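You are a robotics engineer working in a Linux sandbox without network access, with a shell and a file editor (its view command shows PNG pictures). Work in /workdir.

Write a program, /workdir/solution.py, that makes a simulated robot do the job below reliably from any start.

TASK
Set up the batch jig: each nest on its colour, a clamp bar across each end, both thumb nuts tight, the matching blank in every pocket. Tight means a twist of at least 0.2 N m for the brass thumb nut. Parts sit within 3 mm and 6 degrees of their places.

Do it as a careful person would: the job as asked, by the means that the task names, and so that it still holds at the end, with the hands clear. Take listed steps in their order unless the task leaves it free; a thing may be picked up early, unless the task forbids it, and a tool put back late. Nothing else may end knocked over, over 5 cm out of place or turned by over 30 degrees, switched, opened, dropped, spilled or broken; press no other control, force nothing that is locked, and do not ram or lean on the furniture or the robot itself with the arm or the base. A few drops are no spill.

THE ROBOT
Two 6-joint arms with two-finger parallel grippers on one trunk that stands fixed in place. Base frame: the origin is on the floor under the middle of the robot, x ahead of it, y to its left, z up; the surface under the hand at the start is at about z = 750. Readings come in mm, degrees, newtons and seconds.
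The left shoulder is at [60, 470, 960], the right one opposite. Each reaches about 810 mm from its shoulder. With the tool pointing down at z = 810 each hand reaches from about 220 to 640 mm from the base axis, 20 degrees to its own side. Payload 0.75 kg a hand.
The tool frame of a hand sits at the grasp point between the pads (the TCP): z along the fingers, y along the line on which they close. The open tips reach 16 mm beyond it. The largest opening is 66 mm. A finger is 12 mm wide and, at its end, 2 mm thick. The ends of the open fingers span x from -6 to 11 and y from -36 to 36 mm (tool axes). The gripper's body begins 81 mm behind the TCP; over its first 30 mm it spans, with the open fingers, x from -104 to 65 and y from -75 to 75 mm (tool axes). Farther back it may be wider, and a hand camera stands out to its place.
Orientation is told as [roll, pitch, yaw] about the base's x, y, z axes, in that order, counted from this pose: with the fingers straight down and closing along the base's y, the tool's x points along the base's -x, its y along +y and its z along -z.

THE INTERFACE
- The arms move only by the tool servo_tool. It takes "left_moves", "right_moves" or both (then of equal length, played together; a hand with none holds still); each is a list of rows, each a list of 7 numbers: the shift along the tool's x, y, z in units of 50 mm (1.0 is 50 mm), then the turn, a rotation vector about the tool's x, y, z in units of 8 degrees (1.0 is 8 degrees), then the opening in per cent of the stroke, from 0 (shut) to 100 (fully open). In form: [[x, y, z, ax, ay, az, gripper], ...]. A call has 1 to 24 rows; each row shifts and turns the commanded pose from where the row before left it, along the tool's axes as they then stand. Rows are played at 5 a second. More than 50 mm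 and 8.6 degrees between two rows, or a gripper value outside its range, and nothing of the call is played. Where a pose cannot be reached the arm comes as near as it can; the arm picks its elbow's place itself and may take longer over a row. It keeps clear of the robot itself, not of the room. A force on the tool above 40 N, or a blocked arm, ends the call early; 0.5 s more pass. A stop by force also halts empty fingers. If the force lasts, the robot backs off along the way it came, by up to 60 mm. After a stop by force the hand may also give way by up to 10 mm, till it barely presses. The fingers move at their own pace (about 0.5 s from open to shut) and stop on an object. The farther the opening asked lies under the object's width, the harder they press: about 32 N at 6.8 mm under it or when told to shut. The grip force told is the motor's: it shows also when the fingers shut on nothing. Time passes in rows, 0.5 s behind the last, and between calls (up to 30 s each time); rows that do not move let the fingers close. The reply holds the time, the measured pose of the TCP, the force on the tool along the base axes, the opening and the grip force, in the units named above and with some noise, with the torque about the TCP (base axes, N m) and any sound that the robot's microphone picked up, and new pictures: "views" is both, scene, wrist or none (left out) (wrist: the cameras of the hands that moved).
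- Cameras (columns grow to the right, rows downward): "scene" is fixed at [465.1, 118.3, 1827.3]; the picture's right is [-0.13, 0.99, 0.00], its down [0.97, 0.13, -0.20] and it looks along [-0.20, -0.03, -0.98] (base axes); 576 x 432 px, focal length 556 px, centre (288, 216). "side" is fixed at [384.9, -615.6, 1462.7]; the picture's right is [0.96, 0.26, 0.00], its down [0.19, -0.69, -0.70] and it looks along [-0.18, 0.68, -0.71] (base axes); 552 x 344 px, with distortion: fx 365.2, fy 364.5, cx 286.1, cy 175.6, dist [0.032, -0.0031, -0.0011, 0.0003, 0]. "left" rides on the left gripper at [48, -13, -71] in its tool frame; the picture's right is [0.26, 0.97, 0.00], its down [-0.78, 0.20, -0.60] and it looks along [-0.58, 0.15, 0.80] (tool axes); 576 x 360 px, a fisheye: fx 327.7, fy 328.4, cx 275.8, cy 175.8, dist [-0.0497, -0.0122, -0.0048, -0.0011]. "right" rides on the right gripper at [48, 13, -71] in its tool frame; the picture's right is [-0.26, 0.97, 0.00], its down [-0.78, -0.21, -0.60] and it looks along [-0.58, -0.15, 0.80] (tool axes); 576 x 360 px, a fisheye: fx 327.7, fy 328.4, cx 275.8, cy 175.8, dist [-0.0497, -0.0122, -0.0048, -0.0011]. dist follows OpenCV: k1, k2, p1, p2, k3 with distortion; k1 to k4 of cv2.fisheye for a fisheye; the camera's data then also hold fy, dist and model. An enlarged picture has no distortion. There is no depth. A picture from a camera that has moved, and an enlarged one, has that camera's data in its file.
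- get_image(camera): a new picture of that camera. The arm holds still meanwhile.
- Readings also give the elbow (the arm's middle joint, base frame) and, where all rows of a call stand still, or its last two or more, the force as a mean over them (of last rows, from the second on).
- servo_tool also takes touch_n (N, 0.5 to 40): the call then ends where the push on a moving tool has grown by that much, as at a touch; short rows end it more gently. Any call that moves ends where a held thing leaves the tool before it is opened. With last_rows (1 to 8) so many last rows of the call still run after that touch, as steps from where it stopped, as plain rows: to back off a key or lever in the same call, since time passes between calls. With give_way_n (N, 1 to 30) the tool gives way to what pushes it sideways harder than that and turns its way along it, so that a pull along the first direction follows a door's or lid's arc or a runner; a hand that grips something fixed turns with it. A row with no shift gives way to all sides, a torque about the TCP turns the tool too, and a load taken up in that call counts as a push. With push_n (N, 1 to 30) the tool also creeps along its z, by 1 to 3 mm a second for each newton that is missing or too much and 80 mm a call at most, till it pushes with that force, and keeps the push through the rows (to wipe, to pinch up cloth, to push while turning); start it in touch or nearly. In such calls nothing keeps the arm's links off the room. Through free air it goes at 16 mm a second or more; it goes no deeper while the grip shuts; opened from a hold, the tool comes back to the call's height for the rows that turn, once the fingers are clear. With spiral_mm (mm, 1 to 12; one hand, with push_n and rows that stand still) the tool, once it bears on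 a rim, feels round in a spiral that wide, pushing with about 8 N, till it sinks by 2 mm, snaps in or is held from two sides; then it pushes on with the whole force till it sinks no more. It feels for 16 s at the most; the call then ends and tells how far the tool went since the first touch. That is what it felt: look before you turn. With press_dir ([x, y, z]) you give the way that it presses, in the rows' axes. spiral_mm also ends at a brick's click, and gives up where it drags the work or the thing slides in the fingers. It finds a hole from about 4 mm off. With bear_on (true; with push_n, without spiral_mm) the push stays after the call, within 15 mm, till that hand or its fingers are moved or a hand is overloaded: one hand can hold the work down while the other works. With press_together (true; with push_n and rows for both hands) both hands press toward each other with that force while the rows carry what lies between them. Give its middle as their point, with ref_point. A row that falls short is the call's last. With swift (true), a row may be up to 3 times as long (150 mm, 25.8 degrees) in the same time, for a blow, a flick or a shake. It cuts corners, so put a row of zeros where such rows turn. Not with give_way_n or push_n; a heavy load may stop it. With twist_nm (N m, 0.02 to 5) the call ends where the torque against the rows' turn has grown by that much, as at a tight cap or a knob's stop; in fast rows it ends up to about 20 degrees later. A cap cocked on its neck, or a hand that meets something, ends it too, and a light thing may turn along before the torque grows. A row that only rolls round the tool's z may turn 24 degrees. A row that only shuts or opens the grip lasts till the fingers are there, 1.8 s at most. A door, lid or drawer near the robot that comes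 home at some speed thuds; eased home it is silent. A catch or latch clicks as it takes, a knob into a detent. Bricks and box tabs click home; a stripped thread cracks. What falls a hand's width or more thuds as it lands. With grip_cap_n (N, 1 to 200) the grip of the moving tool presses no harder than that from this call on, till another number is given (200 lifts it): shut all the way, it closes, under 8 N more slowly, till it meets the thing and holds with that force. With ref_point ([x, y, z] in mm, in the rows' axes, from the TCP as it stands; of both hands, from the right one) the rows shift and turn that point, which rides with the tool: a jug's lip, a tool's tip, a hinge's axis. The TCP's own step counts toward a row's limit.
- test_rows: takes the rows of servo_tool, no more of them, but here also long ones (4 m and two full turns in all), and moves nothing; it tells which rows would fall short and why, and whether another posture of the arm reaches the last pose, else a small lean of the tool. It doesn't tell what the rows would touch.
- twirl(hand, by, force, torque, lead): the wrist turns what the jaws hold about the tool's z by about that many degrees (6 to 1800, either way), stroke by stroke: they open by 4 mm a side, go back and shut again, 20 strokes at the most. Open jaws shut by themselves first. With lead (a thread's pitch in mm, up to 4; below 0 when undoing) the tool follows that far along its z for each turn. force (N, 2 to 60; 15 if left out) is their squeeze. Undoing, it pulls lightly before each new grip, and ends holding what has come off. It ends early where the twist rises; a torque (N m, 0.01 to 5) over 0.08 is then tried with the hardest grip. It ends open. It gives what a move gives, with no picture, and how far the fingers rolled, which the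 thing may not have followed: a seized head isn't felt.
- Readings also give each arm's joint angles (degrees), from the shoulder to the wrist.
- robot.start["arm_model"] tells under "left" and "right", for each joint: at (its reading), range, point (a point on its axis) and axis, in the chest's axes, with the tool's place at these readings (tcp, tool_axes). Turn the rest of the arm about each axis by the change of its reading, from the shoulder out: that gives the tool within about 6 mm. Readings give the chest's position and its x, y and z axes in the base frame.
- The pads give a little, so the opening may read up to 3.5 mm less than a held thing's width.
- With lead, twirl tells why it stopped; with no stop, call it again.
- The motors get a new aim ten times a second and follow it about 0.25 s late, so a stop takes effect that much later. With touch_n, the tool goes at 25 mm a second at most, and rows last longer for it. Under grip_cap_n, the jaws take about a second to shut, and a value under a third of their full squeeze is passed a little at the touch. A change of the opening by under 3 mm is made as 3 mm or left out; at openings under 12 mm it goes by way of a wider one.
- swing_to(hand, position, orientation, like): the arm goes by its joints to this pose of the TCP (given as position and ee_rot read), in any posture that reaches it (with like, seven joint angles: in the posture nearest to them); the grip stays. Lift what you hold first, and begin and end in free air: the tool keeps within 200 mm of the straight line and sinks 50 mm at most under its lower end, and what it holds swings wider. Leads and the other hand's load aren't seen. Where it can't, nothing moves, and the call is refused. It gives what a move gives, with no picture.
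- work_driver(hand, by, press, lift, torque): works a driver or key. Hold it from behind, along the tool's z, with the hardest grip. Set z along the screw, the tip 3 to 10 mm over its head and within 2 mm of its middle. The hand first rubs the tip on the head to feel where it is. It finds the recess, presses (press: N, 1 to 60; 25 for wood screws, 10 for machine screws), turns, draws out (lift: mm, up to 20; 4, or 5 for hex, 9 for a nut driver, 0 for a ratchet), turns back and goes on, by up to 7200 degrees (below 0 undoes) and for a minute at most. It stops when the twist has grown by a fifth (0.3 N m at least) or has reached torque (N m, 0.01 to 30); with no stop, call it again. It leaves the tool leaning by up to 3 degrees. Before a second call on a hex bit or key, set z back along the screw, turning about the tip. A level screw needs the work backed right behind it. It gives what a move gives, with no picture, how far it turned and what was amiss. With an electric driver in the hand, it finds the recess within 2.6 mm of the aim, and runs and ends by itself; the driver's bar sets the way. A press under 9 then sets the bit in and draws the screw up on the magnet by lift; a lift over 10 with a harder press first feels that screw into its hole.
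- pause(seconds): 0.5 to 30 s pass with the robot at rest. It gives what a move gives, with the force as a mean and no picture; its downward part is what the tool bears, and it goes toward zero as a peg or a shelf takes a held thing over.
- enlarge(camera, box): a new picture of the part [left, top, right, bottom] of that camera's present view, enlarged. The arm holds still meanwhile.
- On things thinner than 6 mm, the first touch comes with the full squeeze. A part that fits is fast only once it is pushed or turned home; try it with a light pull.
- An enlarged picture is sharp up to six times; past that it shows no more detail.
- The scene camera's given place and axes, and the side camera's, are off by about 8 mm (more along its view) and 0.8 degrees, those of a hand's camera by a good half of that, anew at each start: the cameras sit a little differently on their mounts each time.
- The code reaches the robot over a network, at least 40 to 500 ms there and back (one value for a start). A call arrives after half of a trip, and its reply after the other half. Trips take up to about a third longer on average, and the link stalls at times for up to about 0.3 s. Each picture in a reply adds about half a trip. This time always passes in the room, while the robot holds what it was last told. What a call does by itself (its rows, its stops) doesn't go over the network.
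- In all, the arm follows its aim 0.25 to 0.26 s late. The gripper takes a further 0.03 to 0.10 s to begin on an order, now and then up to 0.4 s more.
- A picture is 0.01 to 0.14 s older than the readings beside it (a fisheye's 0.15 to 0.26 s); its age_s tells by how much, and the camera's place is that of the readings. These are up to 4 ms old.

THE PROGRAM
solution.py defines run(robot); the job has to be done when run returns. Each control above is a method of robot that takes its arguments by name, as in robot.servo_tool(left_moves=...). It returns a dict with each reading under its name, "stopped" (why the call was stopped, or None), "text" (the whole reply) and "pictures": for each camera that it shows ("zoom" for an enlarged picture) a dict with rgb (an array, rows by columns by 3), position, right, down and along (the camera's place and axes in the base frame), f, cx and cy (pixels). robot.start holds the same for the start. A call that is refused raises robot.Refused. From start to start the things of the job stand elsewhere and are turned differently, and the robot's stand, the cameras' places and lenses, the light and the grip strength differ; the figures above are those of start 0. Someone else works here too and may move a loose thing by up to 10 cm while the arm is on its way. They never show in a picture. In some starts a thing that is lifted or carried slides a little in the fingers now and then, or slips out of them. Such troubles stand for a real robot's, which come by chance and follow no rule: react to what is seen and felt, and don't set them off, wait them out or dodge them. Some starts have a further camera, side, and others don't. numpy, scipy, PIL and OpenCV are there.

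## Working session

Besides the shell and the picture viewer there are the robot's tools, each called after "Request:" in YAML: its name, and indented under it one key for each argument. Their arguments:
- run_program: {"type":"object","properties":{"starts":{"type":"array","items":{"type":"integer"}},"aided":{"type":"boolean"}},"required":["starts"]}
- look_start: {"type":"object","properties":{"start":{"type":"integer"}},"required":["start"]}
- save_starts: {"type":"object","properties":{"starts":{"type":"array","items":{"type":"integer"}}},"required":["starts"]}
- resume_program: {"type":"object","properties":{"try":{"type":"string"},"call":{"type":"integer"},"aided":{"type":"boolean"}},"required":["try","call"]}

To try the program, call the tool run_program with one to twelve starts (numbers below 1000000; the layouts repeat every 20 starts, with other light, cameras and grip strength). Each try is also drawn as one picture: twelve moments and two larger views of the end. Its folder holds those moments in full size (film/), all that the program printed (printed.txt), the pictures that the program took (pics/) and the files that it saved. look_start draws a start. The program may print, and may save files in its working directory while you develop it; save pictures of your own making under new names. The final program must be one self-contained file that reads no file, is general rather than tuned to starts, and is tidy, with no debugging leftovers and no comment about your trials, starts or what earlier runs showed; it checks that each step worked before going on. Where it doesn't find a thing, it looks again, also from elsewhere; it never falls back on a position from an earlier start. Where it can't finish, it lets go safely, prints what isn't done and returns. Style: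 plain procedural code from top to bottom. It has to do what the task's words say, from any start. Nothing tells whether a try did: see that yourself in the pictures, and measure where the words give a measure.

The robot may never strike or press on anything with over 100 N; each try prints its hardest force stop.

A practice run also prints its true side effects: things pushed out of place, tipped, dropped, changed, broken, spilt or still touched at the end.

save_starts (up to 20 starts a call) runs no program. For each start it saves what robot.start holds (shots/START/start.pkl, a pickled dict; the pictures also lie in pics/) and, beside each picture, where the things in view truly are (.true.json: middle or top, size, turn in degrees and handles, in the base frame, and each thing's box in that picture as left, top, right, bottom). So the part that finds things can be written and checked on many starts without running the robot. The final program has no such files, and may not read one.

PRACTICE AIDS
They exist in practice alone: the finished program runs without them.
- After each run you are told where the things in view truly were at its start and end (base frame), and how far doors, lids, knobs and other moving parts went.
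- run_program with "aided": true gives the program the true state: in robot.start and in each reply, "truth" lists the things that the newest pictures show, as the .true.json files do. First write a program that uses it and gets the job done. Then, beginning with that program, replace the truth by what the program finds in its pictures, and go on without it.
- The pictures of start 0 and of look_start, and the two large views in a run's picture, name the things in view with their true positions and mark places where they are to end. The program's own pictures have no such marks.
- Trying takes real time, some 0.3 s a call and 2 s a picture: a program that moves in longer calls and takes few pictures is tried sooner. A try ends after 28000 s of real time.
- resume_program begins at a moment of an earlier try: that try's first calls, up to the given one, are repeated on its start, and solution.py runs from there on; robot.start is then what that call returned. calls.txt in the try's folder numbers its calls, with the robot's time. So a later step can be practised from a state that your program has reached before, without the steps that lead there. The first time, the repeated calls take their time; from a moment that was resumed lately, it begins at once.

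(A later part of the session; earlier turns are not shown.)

```bash
cd /workdir; cat tools/an85.py tools/an86.py tools/an88.py; cd tools; python - <<'E'
import pickle
L=pickle.load(open('/workdir/view/landed.pkl','rb'))
print(len(L)); print(L[0])
L=pickle.load(open('/workdir/view/strays_long.pkl','rb'))
for i,l in enumerate(L): print(i,l[:3],{k:l[3][k] for k in ('centre','tilt','yaw','foot_top_z')})
E
```

```text
"""make landing cases for long parts"""
from dv import *
import copy
from scipy.optimize import linprog
W=pickle.load(open('/workdir/view/worlds.pkl','rb')); rng=np.random.default_rng(1); C=[]
def true_map(w,without):
    h=np.full(MAP_CELLS,TABLE,np.float32)
    tops=[apply(pose,b.corners) for t in [w.jig]+w.parts if t is not without for pose,b in bodies(t.name,t.pose)]
    for c in sorted(tops,key=lambda c:c[:,2].max()):
        cells=np.round((c[:,:2]-MAP_CORNER)/MAP_CELL).astype(np.int32)
        cv2.fillConvexPoly(h,cv2.convexHull(cells[:,::-1].copy()),float(c[:,2].max()))
    return h
def land(w,p,xy,hd):
    L,B=KINDS[p.name].solids[0].corners[:,:2].max(0); h=true_map(w,p)
    g=np.array(list(itertools.product(np.linspace(-L,L,60),np.linspace(-B,B,14))))
    pose=shift(*xy,0)@turn('z',hd)
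    P=apply(pose,layer(g,0)); c=np.round((P[:,:2]-MAP_CORNER)/MAP_CELL).astype(int); z=h[tuple(c.T)]
    r=linprog([1,0,0],A_ub=-np.c_[np.ones(len(g)),g],b_ub=-z,bounds=[(None,None)]*3)
    z0,a,b=r.x
    if abs(b)>.55 or abs(a)>.45: return None
    return shift(*xy,z0)@turn('z',hd)@turn('y',-np.degrees(np.arctan(a)))@turn('x',np.degrees(np.arctan(b)))
for s in range(100,120):
    w=W[s]; w.handled=set()
    for n in range(12):
        left=[x for x in w.seats if not x.part]
        if left[0].stage>2: break
        b=plan(w,[x for x in left if x.stage==left[0].stage]); m=b.move
        if b.seat:
            a,e=m.start.pose,m.end.pose; k=0
            while k<3:
                t=min(1,rng.uniform(.3,1.3)); xy=(1-t)*a[:2,3]+t*e[:2,3]+rng.normal(0,[22,10]); d=(heading(e)-heading(a)+180)%360-180
                pose=land(w,b.part,xy,heading(a)+t*d+rng.normal(0,8))
                if pose is None: continue
                w2=copy.deepcopy(w); i=[q is b.part for q in w.parts].index(True); w2.parts[i].pose=pose; w2.parts[i].astray=is_astray(pose); w2.handled={b.part.name}
                C.append((s,w2,i)); k+=1
        b.part.pose=m.end.pose
        if b.seat: b.seat.part=b.part; b.part.seat=b.seat
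pickle.dump(C,open('/workdir/view/landed.pkl','wb')); print(len(C))
from dv import *
C=pickle.load(open('/workdir/view/landed.pkl','rb')); a,b=int(sys.argv[1]),int(sys.argv[2]); bad=0;N=0
only=[int(x) for x in sys.argv[3:]]
for k,(s,w,i) in enumerate(C):
    if k%b!=a or (only and k not in only): continue
    p=w.parts[i]; rel=inv(w.jig.pose)@p.pose; N+=1
    head='%d s%d %s at %s rel %s h%.0f tiltx %.0f tilty %.0f behind %.0f'%(k,s,p.name,p.pose[:3,3].round(),rel[:2,3].round(),heading(rel),np.degrees(np.arcsin(p.pose[2,0])),np.degrees(np.arcsin(p.pose[2,1])),far_side(p)-far_edge(w))
    seat=[x for x in w.seats if x.name==p.name and not x.part]
    for w.doubt in (.3,.6,.9,1.2):
        try: r=plan(w,seat); break
        except Trouble: r=None
    if r is None: bad+=1; print(head,'FAIL',flush=True)
    elif only or w.doubt>.3 or r.part.name!=p.name or (r.seat and r.part.astray): print(head,w.doubt,r.part.name,'SEAT' if r.seat else 'table',round(r.cost,1),r.move.start.key,flush=True)
print('bad',bad,'of',N)
"""collect scene views with stray long parts"""
from dv import *
C=[];seen=set()
for run in sorted(glob.glob('/workdir/runs/039_*')):
    run=run.split('/')[-1]
    for n in views_of(run):
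        d=pickle.load(open(rundir(run)+'/views/%04d.pkl'%n,'rb'))
        if d['arm'] is not None: continue
        jig=next((t for t in d['truth'] if t['name']=='jig plate'),None)
        for t in d['truth']:
            name=NAMES.get(t['name'])
            if name and KINDS[name].symmetry==180:
                z=t['centre'][2]; tl=min(t['tilt'],180-t['tilt'])
                rel=apply(inv(shift(*jig['centre'][:2],0)@turn('z',jig['yaw'])),np.array(t['centre'],float))
                seated=(abs(z-769)<2 and abs(rel[0])<3) or (abs(z-779)<2 and abs(abs(rel[0])-84)<3 and abs(rel[1])<3)
                key=(run,name,tuple(np.round(np.array(t['centre'])/4)))
                if z>757 and not seated and key not in seen:
                    seen.add(key); C.append((run,n,name,t))
print(len(C)); pickle.dump(C,open('/workdir/view/strays_long.pkl','wb'))
ims=[]
for k,(run,n,name,t) in enumerate(C):
    v,w,arm,truth=load_view(run,n); u=project(v,w.jig.pose[None,:3,3])[0]; r=230
    a=np.pad(np.clip(v.rgb,0,255).astype(np.uint8),((r,r),(r,r),(0,0)))[int(u[1]):int(u[1])+2*r,int(u[0]):int(u[0])+2*r][50:-50]
    ims.append(label(cv2.resize(a,None,fx=.55,fy=.55,interpolation=cv2.INTER_AREA),'%d %s %s t%d'%(k,run[9:],name,t['tilt'])))
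sheet(ims[:30],6); sheet(ims[30:],6,'/workdir/view/b.png'); print(C[0][3])
300
(100, namespace(arms=[namespace(robot=namespace(start={'stopped': None, 'text': 'clock: 0.0\nleft_position: [340.3, 243.9, 1082.0]\nleft_ee_rot: [0.8, 0.9, -0.1]\nleft_wrist_force: [0.1, -0.2, -0.1]\nleft_moment: [0.01, -0.01, 0.0]\nleft_finger_gap: 66.0\nleft_grip_force: 0.1\nleft_joint angles: [38.9, 1.1, 0.0, 84.6, 0.0, 95.6, 38.7]\nleft_elbow: [110.9, 429.0, 1259.0]\nright_position: [339.3, -94.1, 989.5]\nright_ee_rot: [-1.1, 0.7, 0.3]\nright_wrist_force: [0.8, 0.6, 0.1]\nright_moment: [-0.01, 0.01, 0.02]\nright_finger_gap: 66.0\nright_grip_force: 0.0\nright_joint angles: [53.4, 23.4, 0.0, 70.9, 0.0, 87.0, 53.0]\nright_elbow: [163.0, -331.0, 1211.8]\nchest position: [-0.0, -0.2, 959.9]\nchest axes: [[1.0, -0.0002, 0.0], [0.0002, 1.0, 0.0], [0.0, 0.0, 1.0]]', 'clock': 0.0, 'left_position': [340.3, 243.9, 1082.0], 'left_ee_rot': [0.8, 0.9, -0.1], 'left_wrist_force': [0.1, -0.2, -0.1], 'left_moment': [0.01, -0.01, 0.0], 'left_finger_gap': 66.0, 'left_grip_force': 0.1, 'left_joint angles': [38.9, 1.1, 0.0, 84.6, 0.0, 95.6, 38.7], 'left_elbow': [110.9, 429.0, 1259.0], 'right_position': [339.3, -94.1, 989.5], 'right_ee_rot': [-1.1, 0.7, 0.3], 'right_wrist_force': [0.8, 0.6, 0.1], 'right_moment': [-0.01, 0.01, 0.02], 'right_finger_gap': 66.0, 'right_grip_force': 0.0, 'right_joint angles': [53.4, 23.4, 0.0, 70.9, 0.0, 87.0, 53.0], 'right_elbow': [163.0, -331.0, 1211.8], 'chest position': [-0.0, -0.2, 959.9], 'chest axes': [[1.0, -0.0002, 0.0], [0.0002, 1.0, 0.0], [0.0, 0.0, 1.0]], 'truth': [{'name': 'jig plate', 'centre': [440.0, 190.0, 771.0], 'size': [226.0, 156.0, 42.0], 'yaw': -90.0, 'tilt': 0, 'foot_top_z': [750.0, 792.0]}, {'name': 'red nest', 'centre': [387.0, 433.0, 755.0], 'size': [196.0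, 41.0, 10.0], 'yaw': 2.0, 'tilt': 0, 'foot_top_z': [750.0, 760.0]}, {'name': 'brass seal', 'centre': [340.0, 32.0, 762.0], 'size': [27.0, 27.0, 24.0], 'yaw': 48.0, 'tilt': 0, 'foot_top_z': [750.0, 774.0]}, {'name': 'brass seal', 'centre': [305.0, -242.0, 762.0], 'size': [27.0, 27.0, 24.0], 'yaw': -84.0, 'tilt': 0, 'foot_top_z': [750.0, 774.0]}, {'name': 'brass seal', 'centre': [451.0, -235.0, 762.0], 'size': [27.0, 27.0, 24.0], 'yaw': 89.0, 'tilt': 0, 'foot_top_z': [750.0, 774.0]}, {'name': 'blue nest', 'centre': [427.0, 521.0, 755.0], 'size': [196.0, 41.0, 10.0], 'yaw': -4.0, 'tilt': 0, 'foot_top_z': [750.0, 760.0]}, {'name': 'aluminium cube', 'centre': [340.0, -122.0, 762.0], 'size': [24.0, 24.0, 24.0], 'yaw': -159.0, 'tilt': 0, 'foot_top_z': [750.0, 774.0]}, {'name': 'aluminium cube', 'centre': [355.0, -295.0, 762.0], 'size': [24.0, 24.0, 24.0], 'yaw': -92.0, 'tilt': 0, 'foot_top_z': [750.0, 774.0]}, {'name': 'aluminium cube', 'centre': [315.0, -173.0, 762.0], 'size': [24.0, 24.0, 24.0], 'yaw': 86.0, 'tilt': 0, 'foot_top_z': [750.0, 774.0]}, {'name': 'green nest', 'centre': [404.0, 363.0, 755.0], 'size': [196.0, 41.0, 10.0], 'yaw': -3.0, 'tilt': 0, 'foot_top_z': [750.0, 760.0]}, {'name': 'copper hexagon', 'centre': [394.0, 3.0, 762.0], 'size': [29.0, 25.0, 24.0], 'yaw': -178.0, 'tilt': 0, 'foot_top_z': [750.0, 774.0]}, {'name': 'copper hexagon', 'centre': [343.0, -38.0, 762.0], 'size': [29.0, 25.0, 24.0], 'yaw': -83.0, 'tilt': 0, 'foot_top_z': [750.0, 774.0]}, {'name': 'copper hexagon', 'centre': [444.0, 14.0, 762.0], 'size': [29.0, 25.0, 24.0], 'yaw': 176.0, 'tilt': 0, 'foot_top_z': [750.0, 774.0]}, {'name': 'clamp bar', 'centre': [467.0, -120.0, 755.0], 'size': [118.0, 18.0, 10.0], 'yaw': 15.0, 'tilt': 0, 'foot_top_z': [750.0, 760.0]}, {'name': 'clamp bar', 'centre':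 [453.0, -179.0, 755.0], 'size': [118.0, 18.0, 10.0], 'yaw': 6.0, 'tilt': 0, 'foot_top_z': [750.0, 760.0]}, {'name': 'brass thumb nut', 'centre': [325.0, 114.0, 760.0], 'size': [26.0, 26.0, 21.0], 'yaw': -112.0, 'tilt': 0, 'foot_top_z': [750.0, 771.0]}], 'pictures': {'scene': {'position': array([ 580.8,   97.5, 2160.2]), 'right': array([0.045, 0.999, 0.   ]), 'down': array([ 0.9745, -0.0439, -0.2202]), 'along': array([-0.2199,  0.0099, -0.9755]), 'f': 593.5, 'cx': 288.0, 'cy': 216.0, 'age_s': 0.086, 'rgb': array([[[106, 142, 149],
        [101, 134, 147],
        [100, 137, 148],
        ...,
        [ 68,  72,  74],
        [ 72,  75,  77],
        [ 71,  76,  76]],

       [[103, 136, 148],
        [100, 133, 145],
        [ 99, 133, 145],
        ...,
        [ 68,  73,  74],
        [ 71,  75,  76],
        [ 69,  74,  75]],

       [[ 97, 133, 144],
        [ 98, 133, 143],
        [ 97, 131, 141],
        ...,
        [ 73,  76,  78],
        [ 71,  75,  77],
        [ 72,  77,  80]],

       ...,

       [[ 43,  17,  14],
        [ 43,  17,  14],
        [ 41,  15,  12],
        ...,
        [171, 190, 198],
        [198, 218, 227],
        [193, 214, 219]],

       [[ 41,  16,  14],
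        [ 42,  17,  13],
        [ 41,  16,  14],
        ...,
        [195, 213, 225],
        [195, 215, 226],
        [194, 216, 223]],

       [[ 46,  22,  20],
        [ 46,  21,  17],
        [ 47,  23,  19],
        ...,
        [188, 210, 222],
        [186, 211, 219],
        [183, 208, 215]]], shape=(432, 576, 3), dtype=uint8)}, 'right': {'position': array([ 291.1,  -81.1, 1060.5]), 'right': array([ 0.2501,  0.968 , -0.0225]), 'down': array([ 0.7843, -0.1889,  0.5909]), 'along': array([ 0.5677, -0.1653, -0.8064]), 'f': 327.7, 'cx': 275.8, 'cy': 175.8, 'fy': 328.4, 'dist': array([-0.0497, -0.0122, -0.0048, -0.0011]), 'model': 'fisheye', 'age_s': 0.201, 'rgb': array([[[45, 58, 68],
        [45, 56, 67],
        [48, 60, 71],
        ...,
        [ 0,  0,  0],
        [ 0,  0,  0],
        [ 0,  0,  0]],

       [[43, 57, 67],
        [45, 57, 69],
        [46, 58, 69],
        ...,
        [ 0,  0,  0],
        [ 0,  0,  0],
        [ 1,  4,  2]],

       [[47, 60, 70],
        [46, 58, 69],
        [46, 58, 68],
        ...,
        [ 1,  0,  0],
        [ 0,  0,  0],
        [ 1,  2,  2]],

       ...,

       [[43, 53, 59],
        [46, 54, 62],
        [47, 56, 64],
        ...,
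        [ 0,  1,  0],
        [ 1,  1,  1],
        [ 3,  3,  3]],

       [[47, 58, 64],
        [48, 57, 65],
        [49, 59, 65],
        ...,
        [ 0,  0,  0],
        [ 1,  2,  1],
        [ 3,  3,  2]],

       [[46, 56, 65],
        [46, 56, 64],
        [46, 57, 63],
        ...,
        [ 1,  3,  2],
        [ 2,  2,  2],
        [ 2,  1,  3]]], shape=(360, 576, 3), dtype=uint8)}, 'left': {'position': array([ 292.4,  231.5, 1153.9]), 'right': array([-0.2534,  0.9673,  0.0163]), 'down': array([0.7856, 0.196 , 0.5869]), 'along': array([ 0.5644,  0.1615, -0.8095]), 'f': 327.7, 'cx': 275.8, 'cy': 175.8, 'fy': 328.4, 'dist': array([-0.0497, -0.0122, -0.0048, -0.0011]), 'model': 'fisheye', 'age_s': 0.248, 'rgb': array([[[106,  70,  59],
        [102,  66,  52],
        [ 97,  60,  45],
        ...,
        [  0,   0,   0],
        [  0,   0,   1],
        [  1,   1,   1]],

       [[101,  68,  57],
        [ 96,  60,  47],
        [ 95,  56,  42],
        ...,
        [  0,   0,   0],
        [  0,   0,   0],
        [  0,   0,   0]],

       [[ 97,  61,  50],
        [ 93,  55,  43],
        [ 97,  58,  42],
        ...,
        [  0,   0,   0],
        [  0,   0,   0],
        [  0,   0,   0]],

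       ...,

       [[ 45,  54,  65],
        [ 44,  55,  64],
        [ 42,  55,  63],
        ...,
        [  0,   0,   0],
        [  1,   1,   1],
        [  0,   1,   0]],

       [[ 41,  53,  62],
        [ 41,  54,  63],
        [ 41,  55,  64],
        ...,
        [  0,   0,   0],
        [  0,   1,   1],
        [  0,   0,   0]],

       [[ 41,  53,  64],
        [ 39,  52,  62],
        [ 39,  51,  61],
        ...,
        [  0,   0,   0],
        [  0,   0,   0],
        [  1,   0,   1]]], shape=(360, 576, 3), dtype=uint8)}, 'side': {'position': array([ 764.1, -240.6, 1623.4]), 'right': array([0.536 , 0.8442, 0.    ]), 'down': array([ 0.7053, -0.4479, -0.5495]), 'along': array([-0.4639,  0.2946, -0.8355]), 'f': 427.8, 'cx': 286.1, 'cy': 175.6, 'fy': 427.0, 'dist': array([ 0.032 , -0.0031, -0.0011,  0.0003,  0.    ]), 'model': 'radial', 'age_s': 0.098, 'rgb': array([[[ 32,  23,  17],
        [ 33,  27,  19],
        [ 35,  31,  22],
        ...,
        [114,  95,  72],
        [115,  97,  73],
        [116,  96,  72]],

       [[ 24,  21,  15],
        [ 29,  24,  18],
        [ 34,  29,  23],
        ...,
        [112,  94,  70],
        [111,  94,  70],
        [116,  97,  73]],

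       [[ 20,  22,  19],
        [ 28,  27,  23],
        [ 30,  26,  19],
        ...,
        [117,  98,  73],
        [112,  95,  72],
        [111,  92,  71]],

       ...,

       [[ 63,  43,  42],
        [ 65,  43,  44],
        [ 65,  44,  44],
        ...,
        [ 65,  75,  78],
        [ 71,  77,  79],
        [ 71,  81,  84]],

       [[ 63,  43,  43],
        [ 65,  43,  43],
        [ 69,  46,  45],
        ...,
        [ 64,  74,  77],
        [ 68,  75,  79],
        [ 71,  79,  82]],

       [[ 59,  36,  39],
        [ 64,  41,  41],
        [ 74,  50,  48],
        ...,
        [ 64,  73,  76],
        [ 72,  78,  83],
        [ 74,  81,  88]]], shape=(344, 552, 3), dtype=uint8)}}, 'arm_model': {'left': {'at': [38.89, 1.05, 0.0, 84.6, 0.02, 95.58, 38.73], 'range': [[-175.0, 175.0], [-104.0, 70.0], [0.0, 0.0], [2.0, 178.0], [-175.0, 175.0], [-105.0, 126.0], [-175.0, 175.0]], 'point': [[60.0, 470.0, -48.0], [60.0, 470.0, 0.0], [60.0, 470.0, 0.0], [110.6, 429.2, 298.9], [265.8, 303.9, 314.0], [343.5, 241.3, 321.6], [341.7, 242.7, 216.9]], 'axis': [[0.0, 0.0, -1.0], [0.6279, 0.7783, 0.0], [0.0, 0.0, 0.0], [0.6279, 0.7783, 0.0], [-0.7761, 0.6261, -0.0759], [0.6279, 0.7783, -0.0003], [0.0169, -0.0132, 0.9998]], 'slides': [False, False, False, False, False, False, False], 'tcp': [340.2, 244.0, 121.9], 'tool_axes': [[-0.9999, 0.002, 0.0161], [0.0023, 0.9999, 0.0132], [-0.0161, 0.0132, -0.9998]]}, 'right': {'at': [53.42, 23.39, 0.0, 70.92, -0.04, 87.03, 53.01], 'range': [[-175.0, 175.0], [-104.0, 70.0], [0.0, 0.0], [2.0, 178.0], [-175.0, 175.0], [-105.0, 126.0], [-175.0, 175.0]], 'point': [[60.0, -470.0, -48.1], [60.0, -470.0, 0.0], [60.0, -470.0, 0.0], [163.6, -330.5, 251.7], [282.4, -170.3, 236.7], [341.9, -90.3, 229.2], [340.5, -92.3, 124.4]], 'axis': [[0.0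, 0.0, 1.0], [-0.803, 0.596, 0.0], [0.0, 0.0, 0.0], [-0.803, 0.596, 0.0], [0.5943, 0.8007, -0.0751], [-0.803, 0.596, -0.0007], [-0.0134, -0.0192, -0.9997]], 'slides': [False, False, False, False, False, False, False], 'tcp': [339.3, -94.1, 29.5], 'tool_axes': [[-0.9999, -0.0062, 0.0127], [-0.0064, 0.9998, -0.0192], [-0.0126, -0.0192, -0.9997]]}}}), name='left', side=-1, drawn_mount=array([[  0.25595195,  -0.77587399,  -0.5766352 ,  48.        ],
< truncated lines 272-594 >
...mespace(stage=0, name='red nest', pose=array([[  1.,   0.,   0.,   0.],
       [  0.,   1.,   0., -45.],
       [  0.,   0.,   1.,  14.],
       [  0.,   0.,   0.,   1.]]), entry=25.0, part=None, done=False), namespace(stage=0, name='green nest', pose=array([[ 1.,  0.,  0.,  0.],
       [ 0.,  1.,  0., 45.],
       [ 0.,  0.,  1., 14.],
       [ 0.,  0.,  0.,  1.]]), entry=25.0, part=None, done=False), namespace(stage=1, name='blue nest', pose=array([[ 1.,  0.,  0.,  0.],
       [ 0.,  1.,  0.,  0.],
       [ 0.,  0.,  1., 14.],
       [ 0.,  0.,  0.,  1.]]), entry=28.0, part=None, done=False), namespace(stage=2, name='bar', pose=array([[ 6.123234e-17, -1.000000e+00,  0.000000e+00, -8.400000e+01],
       [ 1.000000e+00,  6.123234e-17,  0.000000e+00,  0.000000e+00],
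       [ 0.000000e+00,  0.000000e+00,  1.000000e+00,  2.400000e+01],
       [ 0.000000e+00,  0.000000e+00,  0.000000e+00,  1.000000e+00]]), entry=18.0, part=None, done=False), namespace(stage=2, name='bar', pose=array([[ 6.123234e-17, -1.000000e+00,  0.000000e+00,  8.400000e+01],
       [ 1.000000e+00,  6.123234e-17,  0.000000e+00,  0.000000e+00],
       [ 0.000000e+00,  0.000000e+00,  1.000000e+00,  2.400000e+01],
       [ 0.000000e+00,  0.000000e+00,  0.000000e+00,  1.000000e+00]]), entry=18.0, part=None, done=False), namespace(stage=3, name='nut', pose=array([[  1.,   0.,   0., -84.],
       [  0.,   1.,   0.,   0.],
       [  0.,   0.,   1.,  34.],
       [  0.,   0.,   0.,   1.]]), entry=8.0, part=None, done=False), namespace(stage=3, name='nut', pose=array([[ 1.,  0.,  0., 84.],
       [ 0.,  1.,  0.,  0.],
       [ 0.,  0.,  1., 34.],
       [ 0.,  0.,  0.,  1.]]), entry=8.0, part=None, done=False), namespace(stage=4, name='seal', pose=array([[  1.,   0.,   0., -47.],
       [  0.,   1.,   0., -45.],
       [  0.,   0.,   1.,  14.],
       [  0.,   0.,   0.,   1.]]), entry=10, part=None, done=False), namespace(stage=4, name='seal', pose=array([[  1.,   0.,   0.,   0.],
       [  0.,   1.,   0., -45.],
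       [  0.,   0.,   1.,  14.],
       [  0.,   0.,   0.,   1.]]), entry=10, part=None, done=False), namespace(stage=4, name='seal', pose=array([[  1.,   0.,   0.,  47.],
       [  0.,   1.,   0., -45.],
       [  0.,   0.,   1.,  14.],
       [  0.,   0.,   0.,   1.]]), entry=10, part=None, done=False), namespace(stage=4, name='hexagon', pose=array([[  1.,   0.,   0., -47.],
       [  0.,   1.,   0.,  45.],
       [  0.,   0.,   1.,  14.],
       [  0.,   0.,   0.,   1.]]), entry=10, part=None, done=False), namespace(stage=4, name='hexagon', pose=array([[ 1.,  0.,  0.,  0.],
       [ 0.,  1.,  0., 45.],
       [ 0.,  0.,  1., 14.],
       [ 0.,  0.,  0.,  1.]]), entry=10, part=None, done=False), namespace(stage=4, name='hexagon', pose=array([[ 1.,  0.,  0., 47.],
       [ 0.,  1.,  0., 45.],
       [ 0.,  0.,  1., 14.],
       [ 0.,  0.,  0.,  1.]]), entry=10, part=None, done=False), namespace(stage=4, name='cube', pose=array([[  1.,   0.,   0., -47.],
       [  0.,   1.,   0.,   0.],
       [  0.,   0.,   1.,  14.],
       [  0.,   0.,   0.,   1.]]), entry=10, part=None, done=False), namespace(stage=4, name='cube', pose=array([[ 1.,  0.,  0.,  0.],
       [ 0.,  1.,  0.,  0.],
       [ 0.,  0.,  1., 14.],
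       [ 0.,  0.,  0.,  1.]]), entry=10, part=None, done=False), namespace(stage=4, name='cube', pose=array([[ 1.,  0.,  0., 47.],
       [ 0.,  1.,  0.,  0.],
       [ 0.,  0.,  1., 14.],
       [ 0.,  0.,  0.,  1.]]), entry=10, part=None, done=False)], doubt=0, dice=Generator(PCG64) at 0x7FA38F910BA0, bounds=(array([ 291.34425927, -304.41148388]), array([523.31899516, 545.28619746])), handled={'green nest'}, overhang=0, vacated=[('red nest', array([[ 9.99390827e-01, -3.48994967e-02,  0.00000000e+00,
         3.87000000e+02],
       [ 3.48994967e-02,  9.99390827e-01,  0.00000000e+00,
         4.33000000e+02],
       [ 0.00000000e+00,  0.00000000e+00,  1.00000000e+00,
         7.50000000e+02],
       [ 0.00000000e+00,  0.00000000e+00,  0.00000000e+00,
         1.00000000e+00]])), ('seal', array([[ 6.69130606e-01, -7.43144825e-01,  0.00000000e+00,
         3.40000000e+02],
       [ 7.43144825e-01,  6.69130606e-01,  0.00000000e+00,
         3.20000000e+01],
       [ 0.00000000e+00,  0.00000000e+00,  1.00000000e+00,
         7.50000000e+02],
       [ 0.00000000e+00,  0.00000000e+00,  0.00000000e+00,
         1.00000000e+00]])), ('seal', array([[ 1.04528463e-01,  9.94521895e-01,  0.00000000e+00,
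         3.05000000e+02],
       [-9.94521895e-01,  1.04528463e-01,  0.00000000e+00,
        -2.42000000e+02],
       [ 0.00000000e+00,  0.00000000e+00,  1.00000000e+00,
         7.50000000e+02],
       [ 0.00000000e+00,  0.00000000e+00,  0.00000000e+00,
         1.00000000e+00]])), ('seal', array([[ 1.74524064e-02, -9.99847695e-01,  0.00000000e+00,
         4.51000000e+02],
       [ 9.99847695e-01,  1.74524064e-02,  0.00000000e+00,
        -2.35000000e+02],
       [ 0.00000000e+00,  0.00000000e+00,  1.00000000e+00,
         7.50000000e+02],
       [ 0.00000000e+00,  0.00000000e+00,  0.00000000e+00,
         1.00000000e+00]])), ('blue nest', array([[ 9.97564050e-01,  6.97564737e-02,  0.00000000e+00,
         4.27000000e+02],
       [-6.97564737e-02,  9.97564050e-01,  0.00000000e+00,
         5.21000000e+02],
       [ 0.00000000e+00,  0.00000000e+00,  1.00000000e+00,
         7.50000000e+02],
       [ 0.00000000e+00,  0.00000000e+00,  0.00000000e+00,
         1.00000000e+00]])), ('cube', array([[-9.33580426e-01,  3.58367950e-01,  0.00000000e+00,
         3.40000000e+02],
       [-3.58367950e-01, -9.33580426e-01,  0.00000000e+00,
        -1.22000000e+02],
       [ 0.00000000e+00,  0.00000000e+00,  1.00000000e+00,
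         7.50000000e+02],
       [ 0.00000000e+00,  0.00000000e+00,  0.00000000e+00,
         1.00000000e+00]])), ('cube', array([[-3.48994967e-02,  9.99390827e-01,  0.00000000e+00,
         3.55000000e+02],
       [-9.99390827e-01, -3.48994967e-02,  0.00000000e+00,
        -2.95000000e+02],
       [ 0.00000000e+00,  0.00000000e+00,  1.00000000e+00,
         7.50000000e+02],
       [ 0.00000000e+00,  0.00000000e+00,  0.00000000e+00,
         1.00000000e+00]])), ('cube', array([[ 6.97564737e-02, -9.97564050e-01,  0.00000000e+00,
         3.15000000e+02],
       [ 9.97564050e-01,  6.97564737e-02,  0.00000000e+00,
        -1.73000000e+02],
       [ 0.00000000e+00,  0.00000000e+00,  1.00000000e+00,
         7.50000000e+02],
       [ 0.00000000e+00,  0.00000000e+00,  0.00000000e+00,
         1.00000000e+00]])), ('green nest', array([[ 9.98629535e-01,  5.23359562e-02,  0.00000000e+00,
         4.04000000e+02],
       [-5.23359562e-02,  9.98629535e-01,  0.00000000e+00,
         3.63000000e+02],
       [ 0.00000000e+00,  0.00000000e+00,  1.00000000e+00,
         7.50000000e+02],
       [ 0.00000000e+00,  0.00000000e+00,  0.00000000e+00,
         1.00000000e+00]])), ('hexagon', array([[-9.99390827e-01,  3.48994967e-02,  0.00000000e+00,
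         3.94000000e+02],
       [-3.48994967e-02, -9.99390827e-01,  0.00000000e+00,
         3.00000000e+00],
       [ 0.00000000e+00,  0.00000000e+00,  1.00000000e+00,
         7.50000000e+02],
       [ 0.00000000e+00,  0.00000000e+00,  0.00000000e+00,
         1.00000000e+00]])), ('hexagon', array([[ 1.21869343e-01,  9.92546152e-01,  0.00000000e+00,
         3.43000000e+02],
       [-9.92546152e-01,  1.21869343e-01,  0.00000000e+00,
        -3.80000000e+01],
       [ 0.00000000e+00,  0.00000000e+00,  1.00000000e+00,
         7.50000000e+02],
       [ 0.00000000e+00,  0.00000000e+00,  0.00000000e+00,
         1.00000000e+00]])), ('hexagon', array([[-9.97564050e-01, -6.97564737e-02,  0.00000000e+00,
         4.44000000e+02],
       [ 6.97564737e-02, -9.97564050e-01,  0.00000000e+00,
         1.40000000e+01],
       [ 0.00000000e+00,  0.00000000e+00,  1.00000000e+00,
         7.50000000e+02],
       [ 0.00000000e+00,  0.00000000e+00,  0.00000000e+00,
         1.00000000e+00]])), ('bar', array([[ 9.65925826e-01, -2.58819045e-01,  0.00000000e+00,
         4.67000000e+02],
       [ 2.58819045e-01,  9.65925826e-01,  0.00000000e+00,
        -1.20000000e+02],
       [ 0.00000000e+00,  0.00000000e+00,  1.00000000e+00,
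         7.50000000e+02],
       [ 0.00000000e+00,  0.00000000e+00,  0.00000000e+00,
         1.00000000e+00]])), ('bar', array([[ 9.94521895e-01, -1.04528463e-01,  0.00000000e+00,
         4.53000000e+02],
       [ 1.04528463e-01,  9.94521895e-01,  0.00000000e+00,
        -1.79000000e+02],
       [ 0.00000000e+00,  0.00000000e+00,  1.00000000e+00,
         7.50000000e+02],
       [ 0.00000000e+00,  0.00000000e+00,  0.00000000e+00,
         1.00000000e+00]])), ('nut', array([[-3.74606593e-01,  9.27183855e-01,  0.00000000e+00,
         3.25000000e+02],
       [-9.27183855e-01, -3.74606593e-01,  0.00000000e+00,
         1.14000000e+02],
       [ 0.00000000e+00,  0.00000000e+00,  1.00000000e+00,
         7.50000000e+02],
       [ 0.00000000e+00,  0.00000000e+00,  0.00000000e+00,
         1.00000000e+00]])), ('nut', array([[ 9.99385326e-01,  3.50566847e-02,  0.00000000e+00,
         3.58270625e+02],
       [-3.50566847e-02,  9.99385326e-01,  0.00000000e+00,
        -2.07642159e+02],
       [ 0.00000000e+00,  0.00000000e+00,  1.00000000e+00,
         7.50000000e+02],
       [ 0.00000000e+00,  0.00000000e+00,  0.00000000e+00,
         1.00000000e+00]]))]), 8)
0 ('039_start12', 98, 'green nest') {'centre': [340.0, 211.0, 788.0], 'tilt': 21, 'yaw': -60.0, 'foot_top_z': [760.0, 815.0]}
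1 ('039_start12', 222, 'green nest') {'centre': [373.0, 148.0, 781.0], 'tilt': 141, 'yaw': 69.0, 'foot_top_z': [764.0, 797.0]}
2 ('039_start12', 262, 'red nest') {'centre': [291.0, 214.0, 780.0], 'tilt': 37, 'yaw': -73.0, 'foot_top_z': [764.0, 797.0]}
3 ('039_start12', 395, 'red nest') {'centre': [252.0, 160.0, 769.0], 'tilt': 0, 'yaw': -61.0, 'foot_top_z': [764.0, 774.0]}
4 ('039_start12', 648, 'blue nest') {'centre': [302.0, 162.0, 784.0], 'tilt': 90, 'yaw': -88.0, 'foot_top_z': [764.0, 805.0]}
5 ('039_start12', 648, 'green nest') {'centre': [355.0, 196.0, 769.0], 'tilt': 180, 'yaw': -88.0, 'foot_top_z': [764.0, 774.0]}
6 ('039_start12', 1060, 'bar') {'centre': [353.0, 46.0, 769.0], 'tilt': 0, 'yaw': 119.0, 'foot_top_z': [764.0, 774.0]}
7 ('039_start12', 1199, 'blue nest') {'centre': [303.0, 167.0, 784.0], 'tilt': 90, 'yaw': -88.0, 'foot_top_z': [764.0, 805.0]}
8 ('039_start13', 106, 'green nest') {'centre': [496.0, 112.0, 783.0], 'tilt': 9, 'yaw': -72.0, 'foot_top_z': [764.0, 803.0]}
9 ('039_start13', 172, 'green nest') {'centre': [464.0, 162.0, 788.0], 'tilt': 11, 'yaw': -140.0, 'foot_top_z': [764.0, 812.0]}
10 ('039_start13', 237, 'red nest') {'centre': [394.0, 174.0, 769.0], 'tilt': 0, 'yaw': 51.0, 'foot_top_z': [764.0, 774.0]}
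11 ('039_start13', 301, 'red nest') {'centre': [412.0, 161.0, 792.0], 'tilt': 14, 'yaw': -124.0, 'foot_top_z': [764.0, 820.0]}
12 ('039_start13', 480, 'red nest') {'centre': [396.0, 43.0, 769.0], 'tilt': 0, 'yaw': 90.0, 'foot_top_z': [764.0, 774.0]}
13 ('039_start13', 557, 'blue nest') {'centre': [454.0, 213.0, 774.0], 'tilt': 12, 'yaw': -51.0, 'foot_top_z': [750.0, 798.0]}
14 ('039_start13', 617, 'blue nest') {'centre': [436.0, 117.0, 786.0], 'tilt': 29, 'yaw': -80.0, 'foot_top_z': [764.0, 808.0]}
15 ('039_start13', 697, 'blue nest') {'centre': [440.0, 89.0, 783.0], 'tilt': 8, 'yaw': 90.0, 'foot_top_z': [764.0, 802.0]}
16 ('039_start13', 795, 'red nest') {'centre': [393.0, 43.0, 769.0], 'tilt': 0, 'yaw': 93.0, 'foot_top_z': [764.0, 774.0]}
17 ('039_start13', 795, 'bar') {'centre': [444.0, -50.0, 771.0], 'tilt': 18, 'yaw': -37.0, 'foot_top_z': [750.0, 792.0]}
18 ('039_start13', 835, 'bar') {'centre': [436.0, 34.0, 779.0], 'tilt': 180, 'yaw': -2.0, 'foot_top_z': [774.0, 784.0]}
19 ('039_start13', 985, 'bar') {'centre': [426.0, -86.0, 770.0], 'tilt': 18, 'yaw': 133.0, 'foot_top_z': [750.0, 789.0]}
20 ('039_start13', 1114, 'red nest') {'centre': [392.0, 50.0, 774.0], 'tilt': 4, 'yaw': 82.0, 'foot_top_z': [762.0, 787.0]}
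21 ('039_start13', 1114, 'bar') {'centre': [420.0, -91.0, 766.0], 'tilt': 16, 'yaw': 140.0, 'foot_top_z': [750.0, 782.0]}
22 ('039_start13', 1114, 'bar') {'centre': [440.0, 6.0, 781.0], 'tilt': 176, 'yaw': 0.0, 'foot_top_z': [774.0, 787.0]}
23 ('039_start13', 1324, 'red nest') {'centre': [393.0, 52.0, 775.0], 'tilt': 5, 'yaw': 82.0, 'foot_top_z': [762.0, 788.0]}
24 ('039_start13', 1421, 'red nest') {'centre': [391.0, 53.0, 769.0], 'tilt': 0, 'yaw': 85.0, 'foot_top_z': [764.0, 774.0]}
25 ('039_start19', 94, 'green nest') {'centre': [517.0, 9.0, 780.0], 'tilt': 35, 'yaw': -87.0, 'foot_top_z': [764.0, 796.0]}
26 ('039_start19', 125, 'green nest') {'centre': [514.0, 8.0, 785.0], 'tilt': 90, 'yaw': -88.0, 'foot_top_z': [764.0, 805.0]}
27 ('039_start19', 353, 'green nest') {'centre': [518.0, 9.0, 785.0], 'tilt': 90, 'yaw': -88.0, 'foot_top_z': [764.0, 805.0]}
28 ('039_start19', 475, 'green nest') {'centre': [528.0, 9.0, 785.0], 'tilt': 90, 'yaw': -88.0, 'foot_top_z': [764.0, 805.0]}
29 ('039_start19', 591, 'red nest') {'centre': [433.0, 88.0, 781.0], 'tilt': 40, 'yaw': 53.0, 'foot_top_z': [764.0, 798.0]}
30 ('039_start19', 1059, 'green nest') {'centre': [512.0, 8.0, 781.0], 'tilt': 138, 'yaw': -90.0, 'foot_top_z': [764.0, 799.0]}
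31 ('039_start19', 1194, 'green nest') {'centre': [524.0, 8.0, 782.0], 'tilt': 137, 'yaw': -80.0, 'foot_top_z': [764.0, 799.0]}
32 ('039_start19', 1479, 'red nest') {'centre': [426.0, 91.0, 769.0], 'tilt': 0, 'yaw': 39.0, 'foot_top_z': [764.0, 774.0]}
33 ('039_start19', 1727, 'red nest') {'centre': [442.0, 73.0, 769.0], 'tilt': 0, 'yaw': 61.0, 'foot_top_z': [764.0, 774.0]}
34 ('039_start2', 104, 'green nest') {'centre': [588.0, 184.0, 763.0], 'tilt': 18, 'yaw': -93.0, 'foot_top_z': [750.0, 775.0]}
35 ('039_start2', 135, 'red nest') {'centre': [464.0, 255.0, 788.0], 'tilt': 11, 'yaw': -49.0, 'foot_top_z': [764.0, 811.0]}
36 ('039_start5', 102, 'green nest') {'centre': [543.0, 30.0, 780.0], 'tilt': 37, 'yaw': -74.0, 'foot_top_z': [764.0, 797.0]}
37 ('039_start5', 163, 'green nest') {'centre': [563.0, 36.0, 780.0], 'tilt': 35, 'yaw': -90.0, 'foot_top_z': [764.0, 796.0]}
38 ('039_start5', 279, 'red nest') {'centre': [502.0, 99.0, 782.0], 'tilt': 44, 'yaw': 68.0, 'foot_top_z': [764.0, 799.0]}
39 ('039_start7', 102, 'green nest') {'centre': [457.0, 111.0, 782.0], 'tilt': 46, 'yaw': 53.0, 'foot_top_z': [764.0, 800.0]}
40 ('039_start7', 331, 'red nest') {'centre': [402.0, 167.0, 767.0], 'tilt': 10, 'yaw': 33.0, 'foot_top_z': [750.0, 784.0]}
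41 ('039_start7', 449, 'red nest') {'centre': [375.0, 86.0, 769.0], 'tilt': 0, 'yaw': 64.0, 'foot_top_z': [764.0, 774.0]}
42 ('039_start7', 750, 'green nest') {'centre': [437.0, 128.0, 769.0], 'tilt': 180, 'yaw': 50.0, 'foot_top_z': [764.0, 774.0]}
43 ('039_start7', 806, 'green nest') {'centre': [534.0, 31.0, 763.0], 'tilt': 158, 'yaw': 89.0, 'foot_top_z': [750.0, 775.0]}
```

```bash
cd /workdir; diff dev/src_037 src | head -150; ls runs | tail -30; du -sh runs; df -h /workdir | tail -1
```

```text
diff dev/src_037/d_arms.py src/d_arms.py
182a183,186
> def far_side(thing):
>     return outline_points(bodies(thing.name, thing.pose))[:, 0].max()
> 
> 
184,185c188,189
<     """Behind the jig stand things that are not the job's."""
<     return outline_points(bodies('jig', world.jig.pose)[:1])[:, 0].max()
---
>     """Behind the jig and the row of its parts stand things that are not the job's."""
>     return far_side(world.jig) + world.overhang
189,190c193,194
<     """How high the things on the table reach, each widened by margin. Whatever may stand
<     behind the job's things and well to their sides is counted as walls."""
---
>     """How high the things on the table reach, each widened by margin. Whatever may stand behind the
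>     job's things and well to their sides is counted as walls; in doubt they yield to a part left out."""
191a196
>     edge = max([far_edge(world)] + [far_side(part) for part in without if part and world.doubt > 0.5])
193c198
<         heights[int((far_edge(world) + behind + 10 * world.doubt - MAP_CORNER[0]) / MAP_CELL):] = TABLE + height
---
>         heights[int((edge + behind + 10 * world.doubt - MAP_CORNER[0]) / MAP_CELL):] = TABLE + height
diff dev/src_037/f_survey.py src/f_survey.py
140a141
>     part.astray, world.doubt = False, 0
157a159
>         world.overhang = max(min(sorted(map(far_side, sure))[-3:]) - far_side(world.jig) - 8, 0)
diff dev/src_037/g_plan.py src/g_plan.py
35c35
<     maps = [height_map(world, margin, without) for margin in (2 + spare, 6, 12)]
---
>     maps = [height_map(world, margin, without) for margin in (spare + 2 * (world.doubt < 1), 6, 12)]
67c67,68
<     return stances(world, seat.name, world.jig.pose @ seat.pose, KINDS[seat.name].width + 5, [],
---
>     strays = [part for part in world.parts if part.name == seat.name and part.astray]
>     return stances(world, seat.name, world.jig.pose @ seat.pose, KINDS[seat.name].width + 5, strays,
73c74
<     leans, skews = LEANS, CANTS if pose is None and part.pose[0, 3] < STAND_EDGE + 90 else ()
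---
>     leans, skews = LEANS, CANTS if pose is None and (part.astray or part.pose[0, 3] < STAND_EDGE + 90) else ()
99,100c100,101
<     """Bare places among the job's things, those that both arms reach best first.
<     A part on its side may roll, and is kept away from the table's near edge."""
---
>     """Bare places among the job's things, or where such a part lay; those that both arms reach best
>     come first. A part on its side may roll, and is kept away from the table's near edge."""
106a108
>     places += [(pose, None) for name, pose in world.vacated if name == part.name and symmetry == 180]
109,110c111,112
<         if ((body[:, :2] > low).all() and (body[:, :2] < high).all() and headroom(heights, body) > 0
<                 and stretch(part.name, pose) > beyond
---
>         if ((angle is None or (body[:, :2] > low).all() and (body[:, :2] < high).all())
>                 and headroom(heights, body) > 0 and stretch(part.name, pose) > beyond
151c153
<                    if part.name == seat.name and not part.astray and end]
---
>                    if part.name == seat.name and tilt(part.pose) < 45 and end]
154c156
<     if any(part.name == seat.name for part in loose for seat in seats):
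---
>     if any(world.doubt > 1 or part_stances(world, part) for part in loose if part.name in [s.name for s in seats]):
diff dev/src_037/h_handle.py src/h_handle.py
4c4,5
<     """Find a loose part under the hand; tells whether it still lies where it was thought to."""
---
>     """Find a loose part under the hand; tells whether it still lies where it was thought to.
>     A faint one, of the table's own colour, passes if nothing near it looks nearly as likely."""
16c17,19
<     if not best or best.score < (0.5 if part.name == 'nut' and not part.astray else 0.42):
---
>     rival = max((f.score for f in found if apart(f.pose, best.pose) > 5), default=1)
>     least = 0.42 if part.astray else 0.5 if part.name == 'nut' else np.clip(1.5 * rival, 0.3, 0.42)
>     if not best or best.score < least:
56a60,61
>     if not part.astray:
>         world.vacated.append((part.name, level(part.pose, TABLE)))
diff dev/src_037/j_job.py src/j_job.py
94,95c94,95
<                    jig=None, parts=[], seats=make_seats(), bounds=None, handled=set(), misled=[],
<                    moves=0, doubt=0, dice=np.random.default_rng(0))
---
>                    jig=None, parts=[], seats=make_seats(), bounds=None, overhang=0, handled=set(),
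>                    vacated=[], misled=[], moves=0, doubt=0, dice=np.random.default_rng(0))
035_start5
035_start6
035_start9
036_start1
036_start10
036_start13
036_start18
036_start4
036_start7
037_start400
037_start401
037_start402
037_start403
037_start405
037_start406
037_start409
037_start411
037_start412
037_start414
037_start417
037_start419
038_start400
038_start412
038_start419
039_start12
039_start13
039_start19
039_start2
039_start5
039_start7
12G	runs
/dev/vda        252G   15G   67G  19% /
```

```bash
cd /workdir/tools; cat an81.py | head -30; grep -n "locate\|pick " ../runs/038_start400/log.txt | head -12; ls -d ../runs/03[0-9]_*/views | wc -l
```

```text
from dv import *
import re,collections
R=collections.defaultdict(list); j0=J.judge; best=[]
def jd(*a,**k):
    r=j0(*a,**k); best.append((r.score,r.share)); return r
J.judge=jd
for f in sorted(glob.glob('/workdir/runs/03[456]_*/log.txt')):
    run=f.split('/')[-2]; last=None
    for l in open(f):
        m=re.search(r" pick (\S+(?: nest)?) \[(.*?)\] h(\S+) t(\S+) (\(.*?\))",l)
        if m: last=m
        if ('locate ->' in l or 'TROUBLE in locate' in l) and float(last[4])<5:
            n=int(l.split()[0]); v,w,arm,truth=load_view(run,n); c=np.array([float(x) for x in last[2].split()])
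            p=min((p for p in w.parts if p.name==last[1]),key=lambda p:norm(p.pose[:3,3]-c))
            if p.astray: continue
            J.hand_view=lambda a:v; best.clear(); old=p.pose
            try: J.locate(w,arm,p); ok=True
            except Trouble: ok=False
            s=max(best); R[p.name].append(s[0])
            if s[0]<.56: print(run,n,p.name,'%.2f share %.2f'%s,ok,'moved %.1f'%apart(old,p.pose),'true near',[round(norm(t['centre'][:2]-c[:2])) for t in truth if NAMES.get(t['name'])==p.name and norm(t['centre'][:2]-c[:2])<45])
for k,v in R.items(): print(k,len(v),np.percentile(v,[2,10,50]))
29:  67   75.8 pick green nest [402.5 359.2 750. ] h-2.9 t0.0 ('left', 0, 0) q [ 18.  25. 118.  -3.  38.  13.]
30:  72   88.9   locate -> True [404.4 358.7 750.4] h-2.9 t0.5 true [404.0, 363.0] z750.0 yaw -3.0 tilt 0 
33:  79   95.5 pick -> True gap 39.9 (12 calls 0.3s)
55: 103  116.1 pick red nest [385.1 429.4 750. ] h1.8 t0.0 ('left', -23, -70) q [ 5. 43. 85. -1. 75.  3.]
56: 108  122.8   locate -> True [387.5 428.8 749.7] h1.8 t0.6 true [387.0, 433.0] z750.0 yaw 2.0 tilt 0 
59: 115  129.4 pick -> True gap 40.7 (12 calls 0.3s)
81: 140  151.0 pick blue nest [425.1 518.2 750. ] h-4.1 t0.0 ('left', 0, 0) q [ -7.  26. 116.  -3.  39. -13.]
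82: 147  157.5   locate -> True [428.  516.9 750.2] h-4.1 t0.7 true [427.0, 521.0] z750.0 yaw -4.0 tilt 0 
85: 154  164.4 pick -> True gap 39.9 (14 calls 0.3s)
106: 175  182.4 pick bar [ 465.5 -126.1  750. ] h15.2 t0.0 ('right', -8, 0) q [41. 58. 52. -2. 76. 20.]
107: 182  193.3   locate -> True [ 463.8 -126.9  752.5] h14.5 t0.8 true [467.0, -120.0] z750.0 yaw 15.0 tilt 0 
110: 188  198.5 pick -> True gap 17.5 (13 calls 0.2s)
45
```

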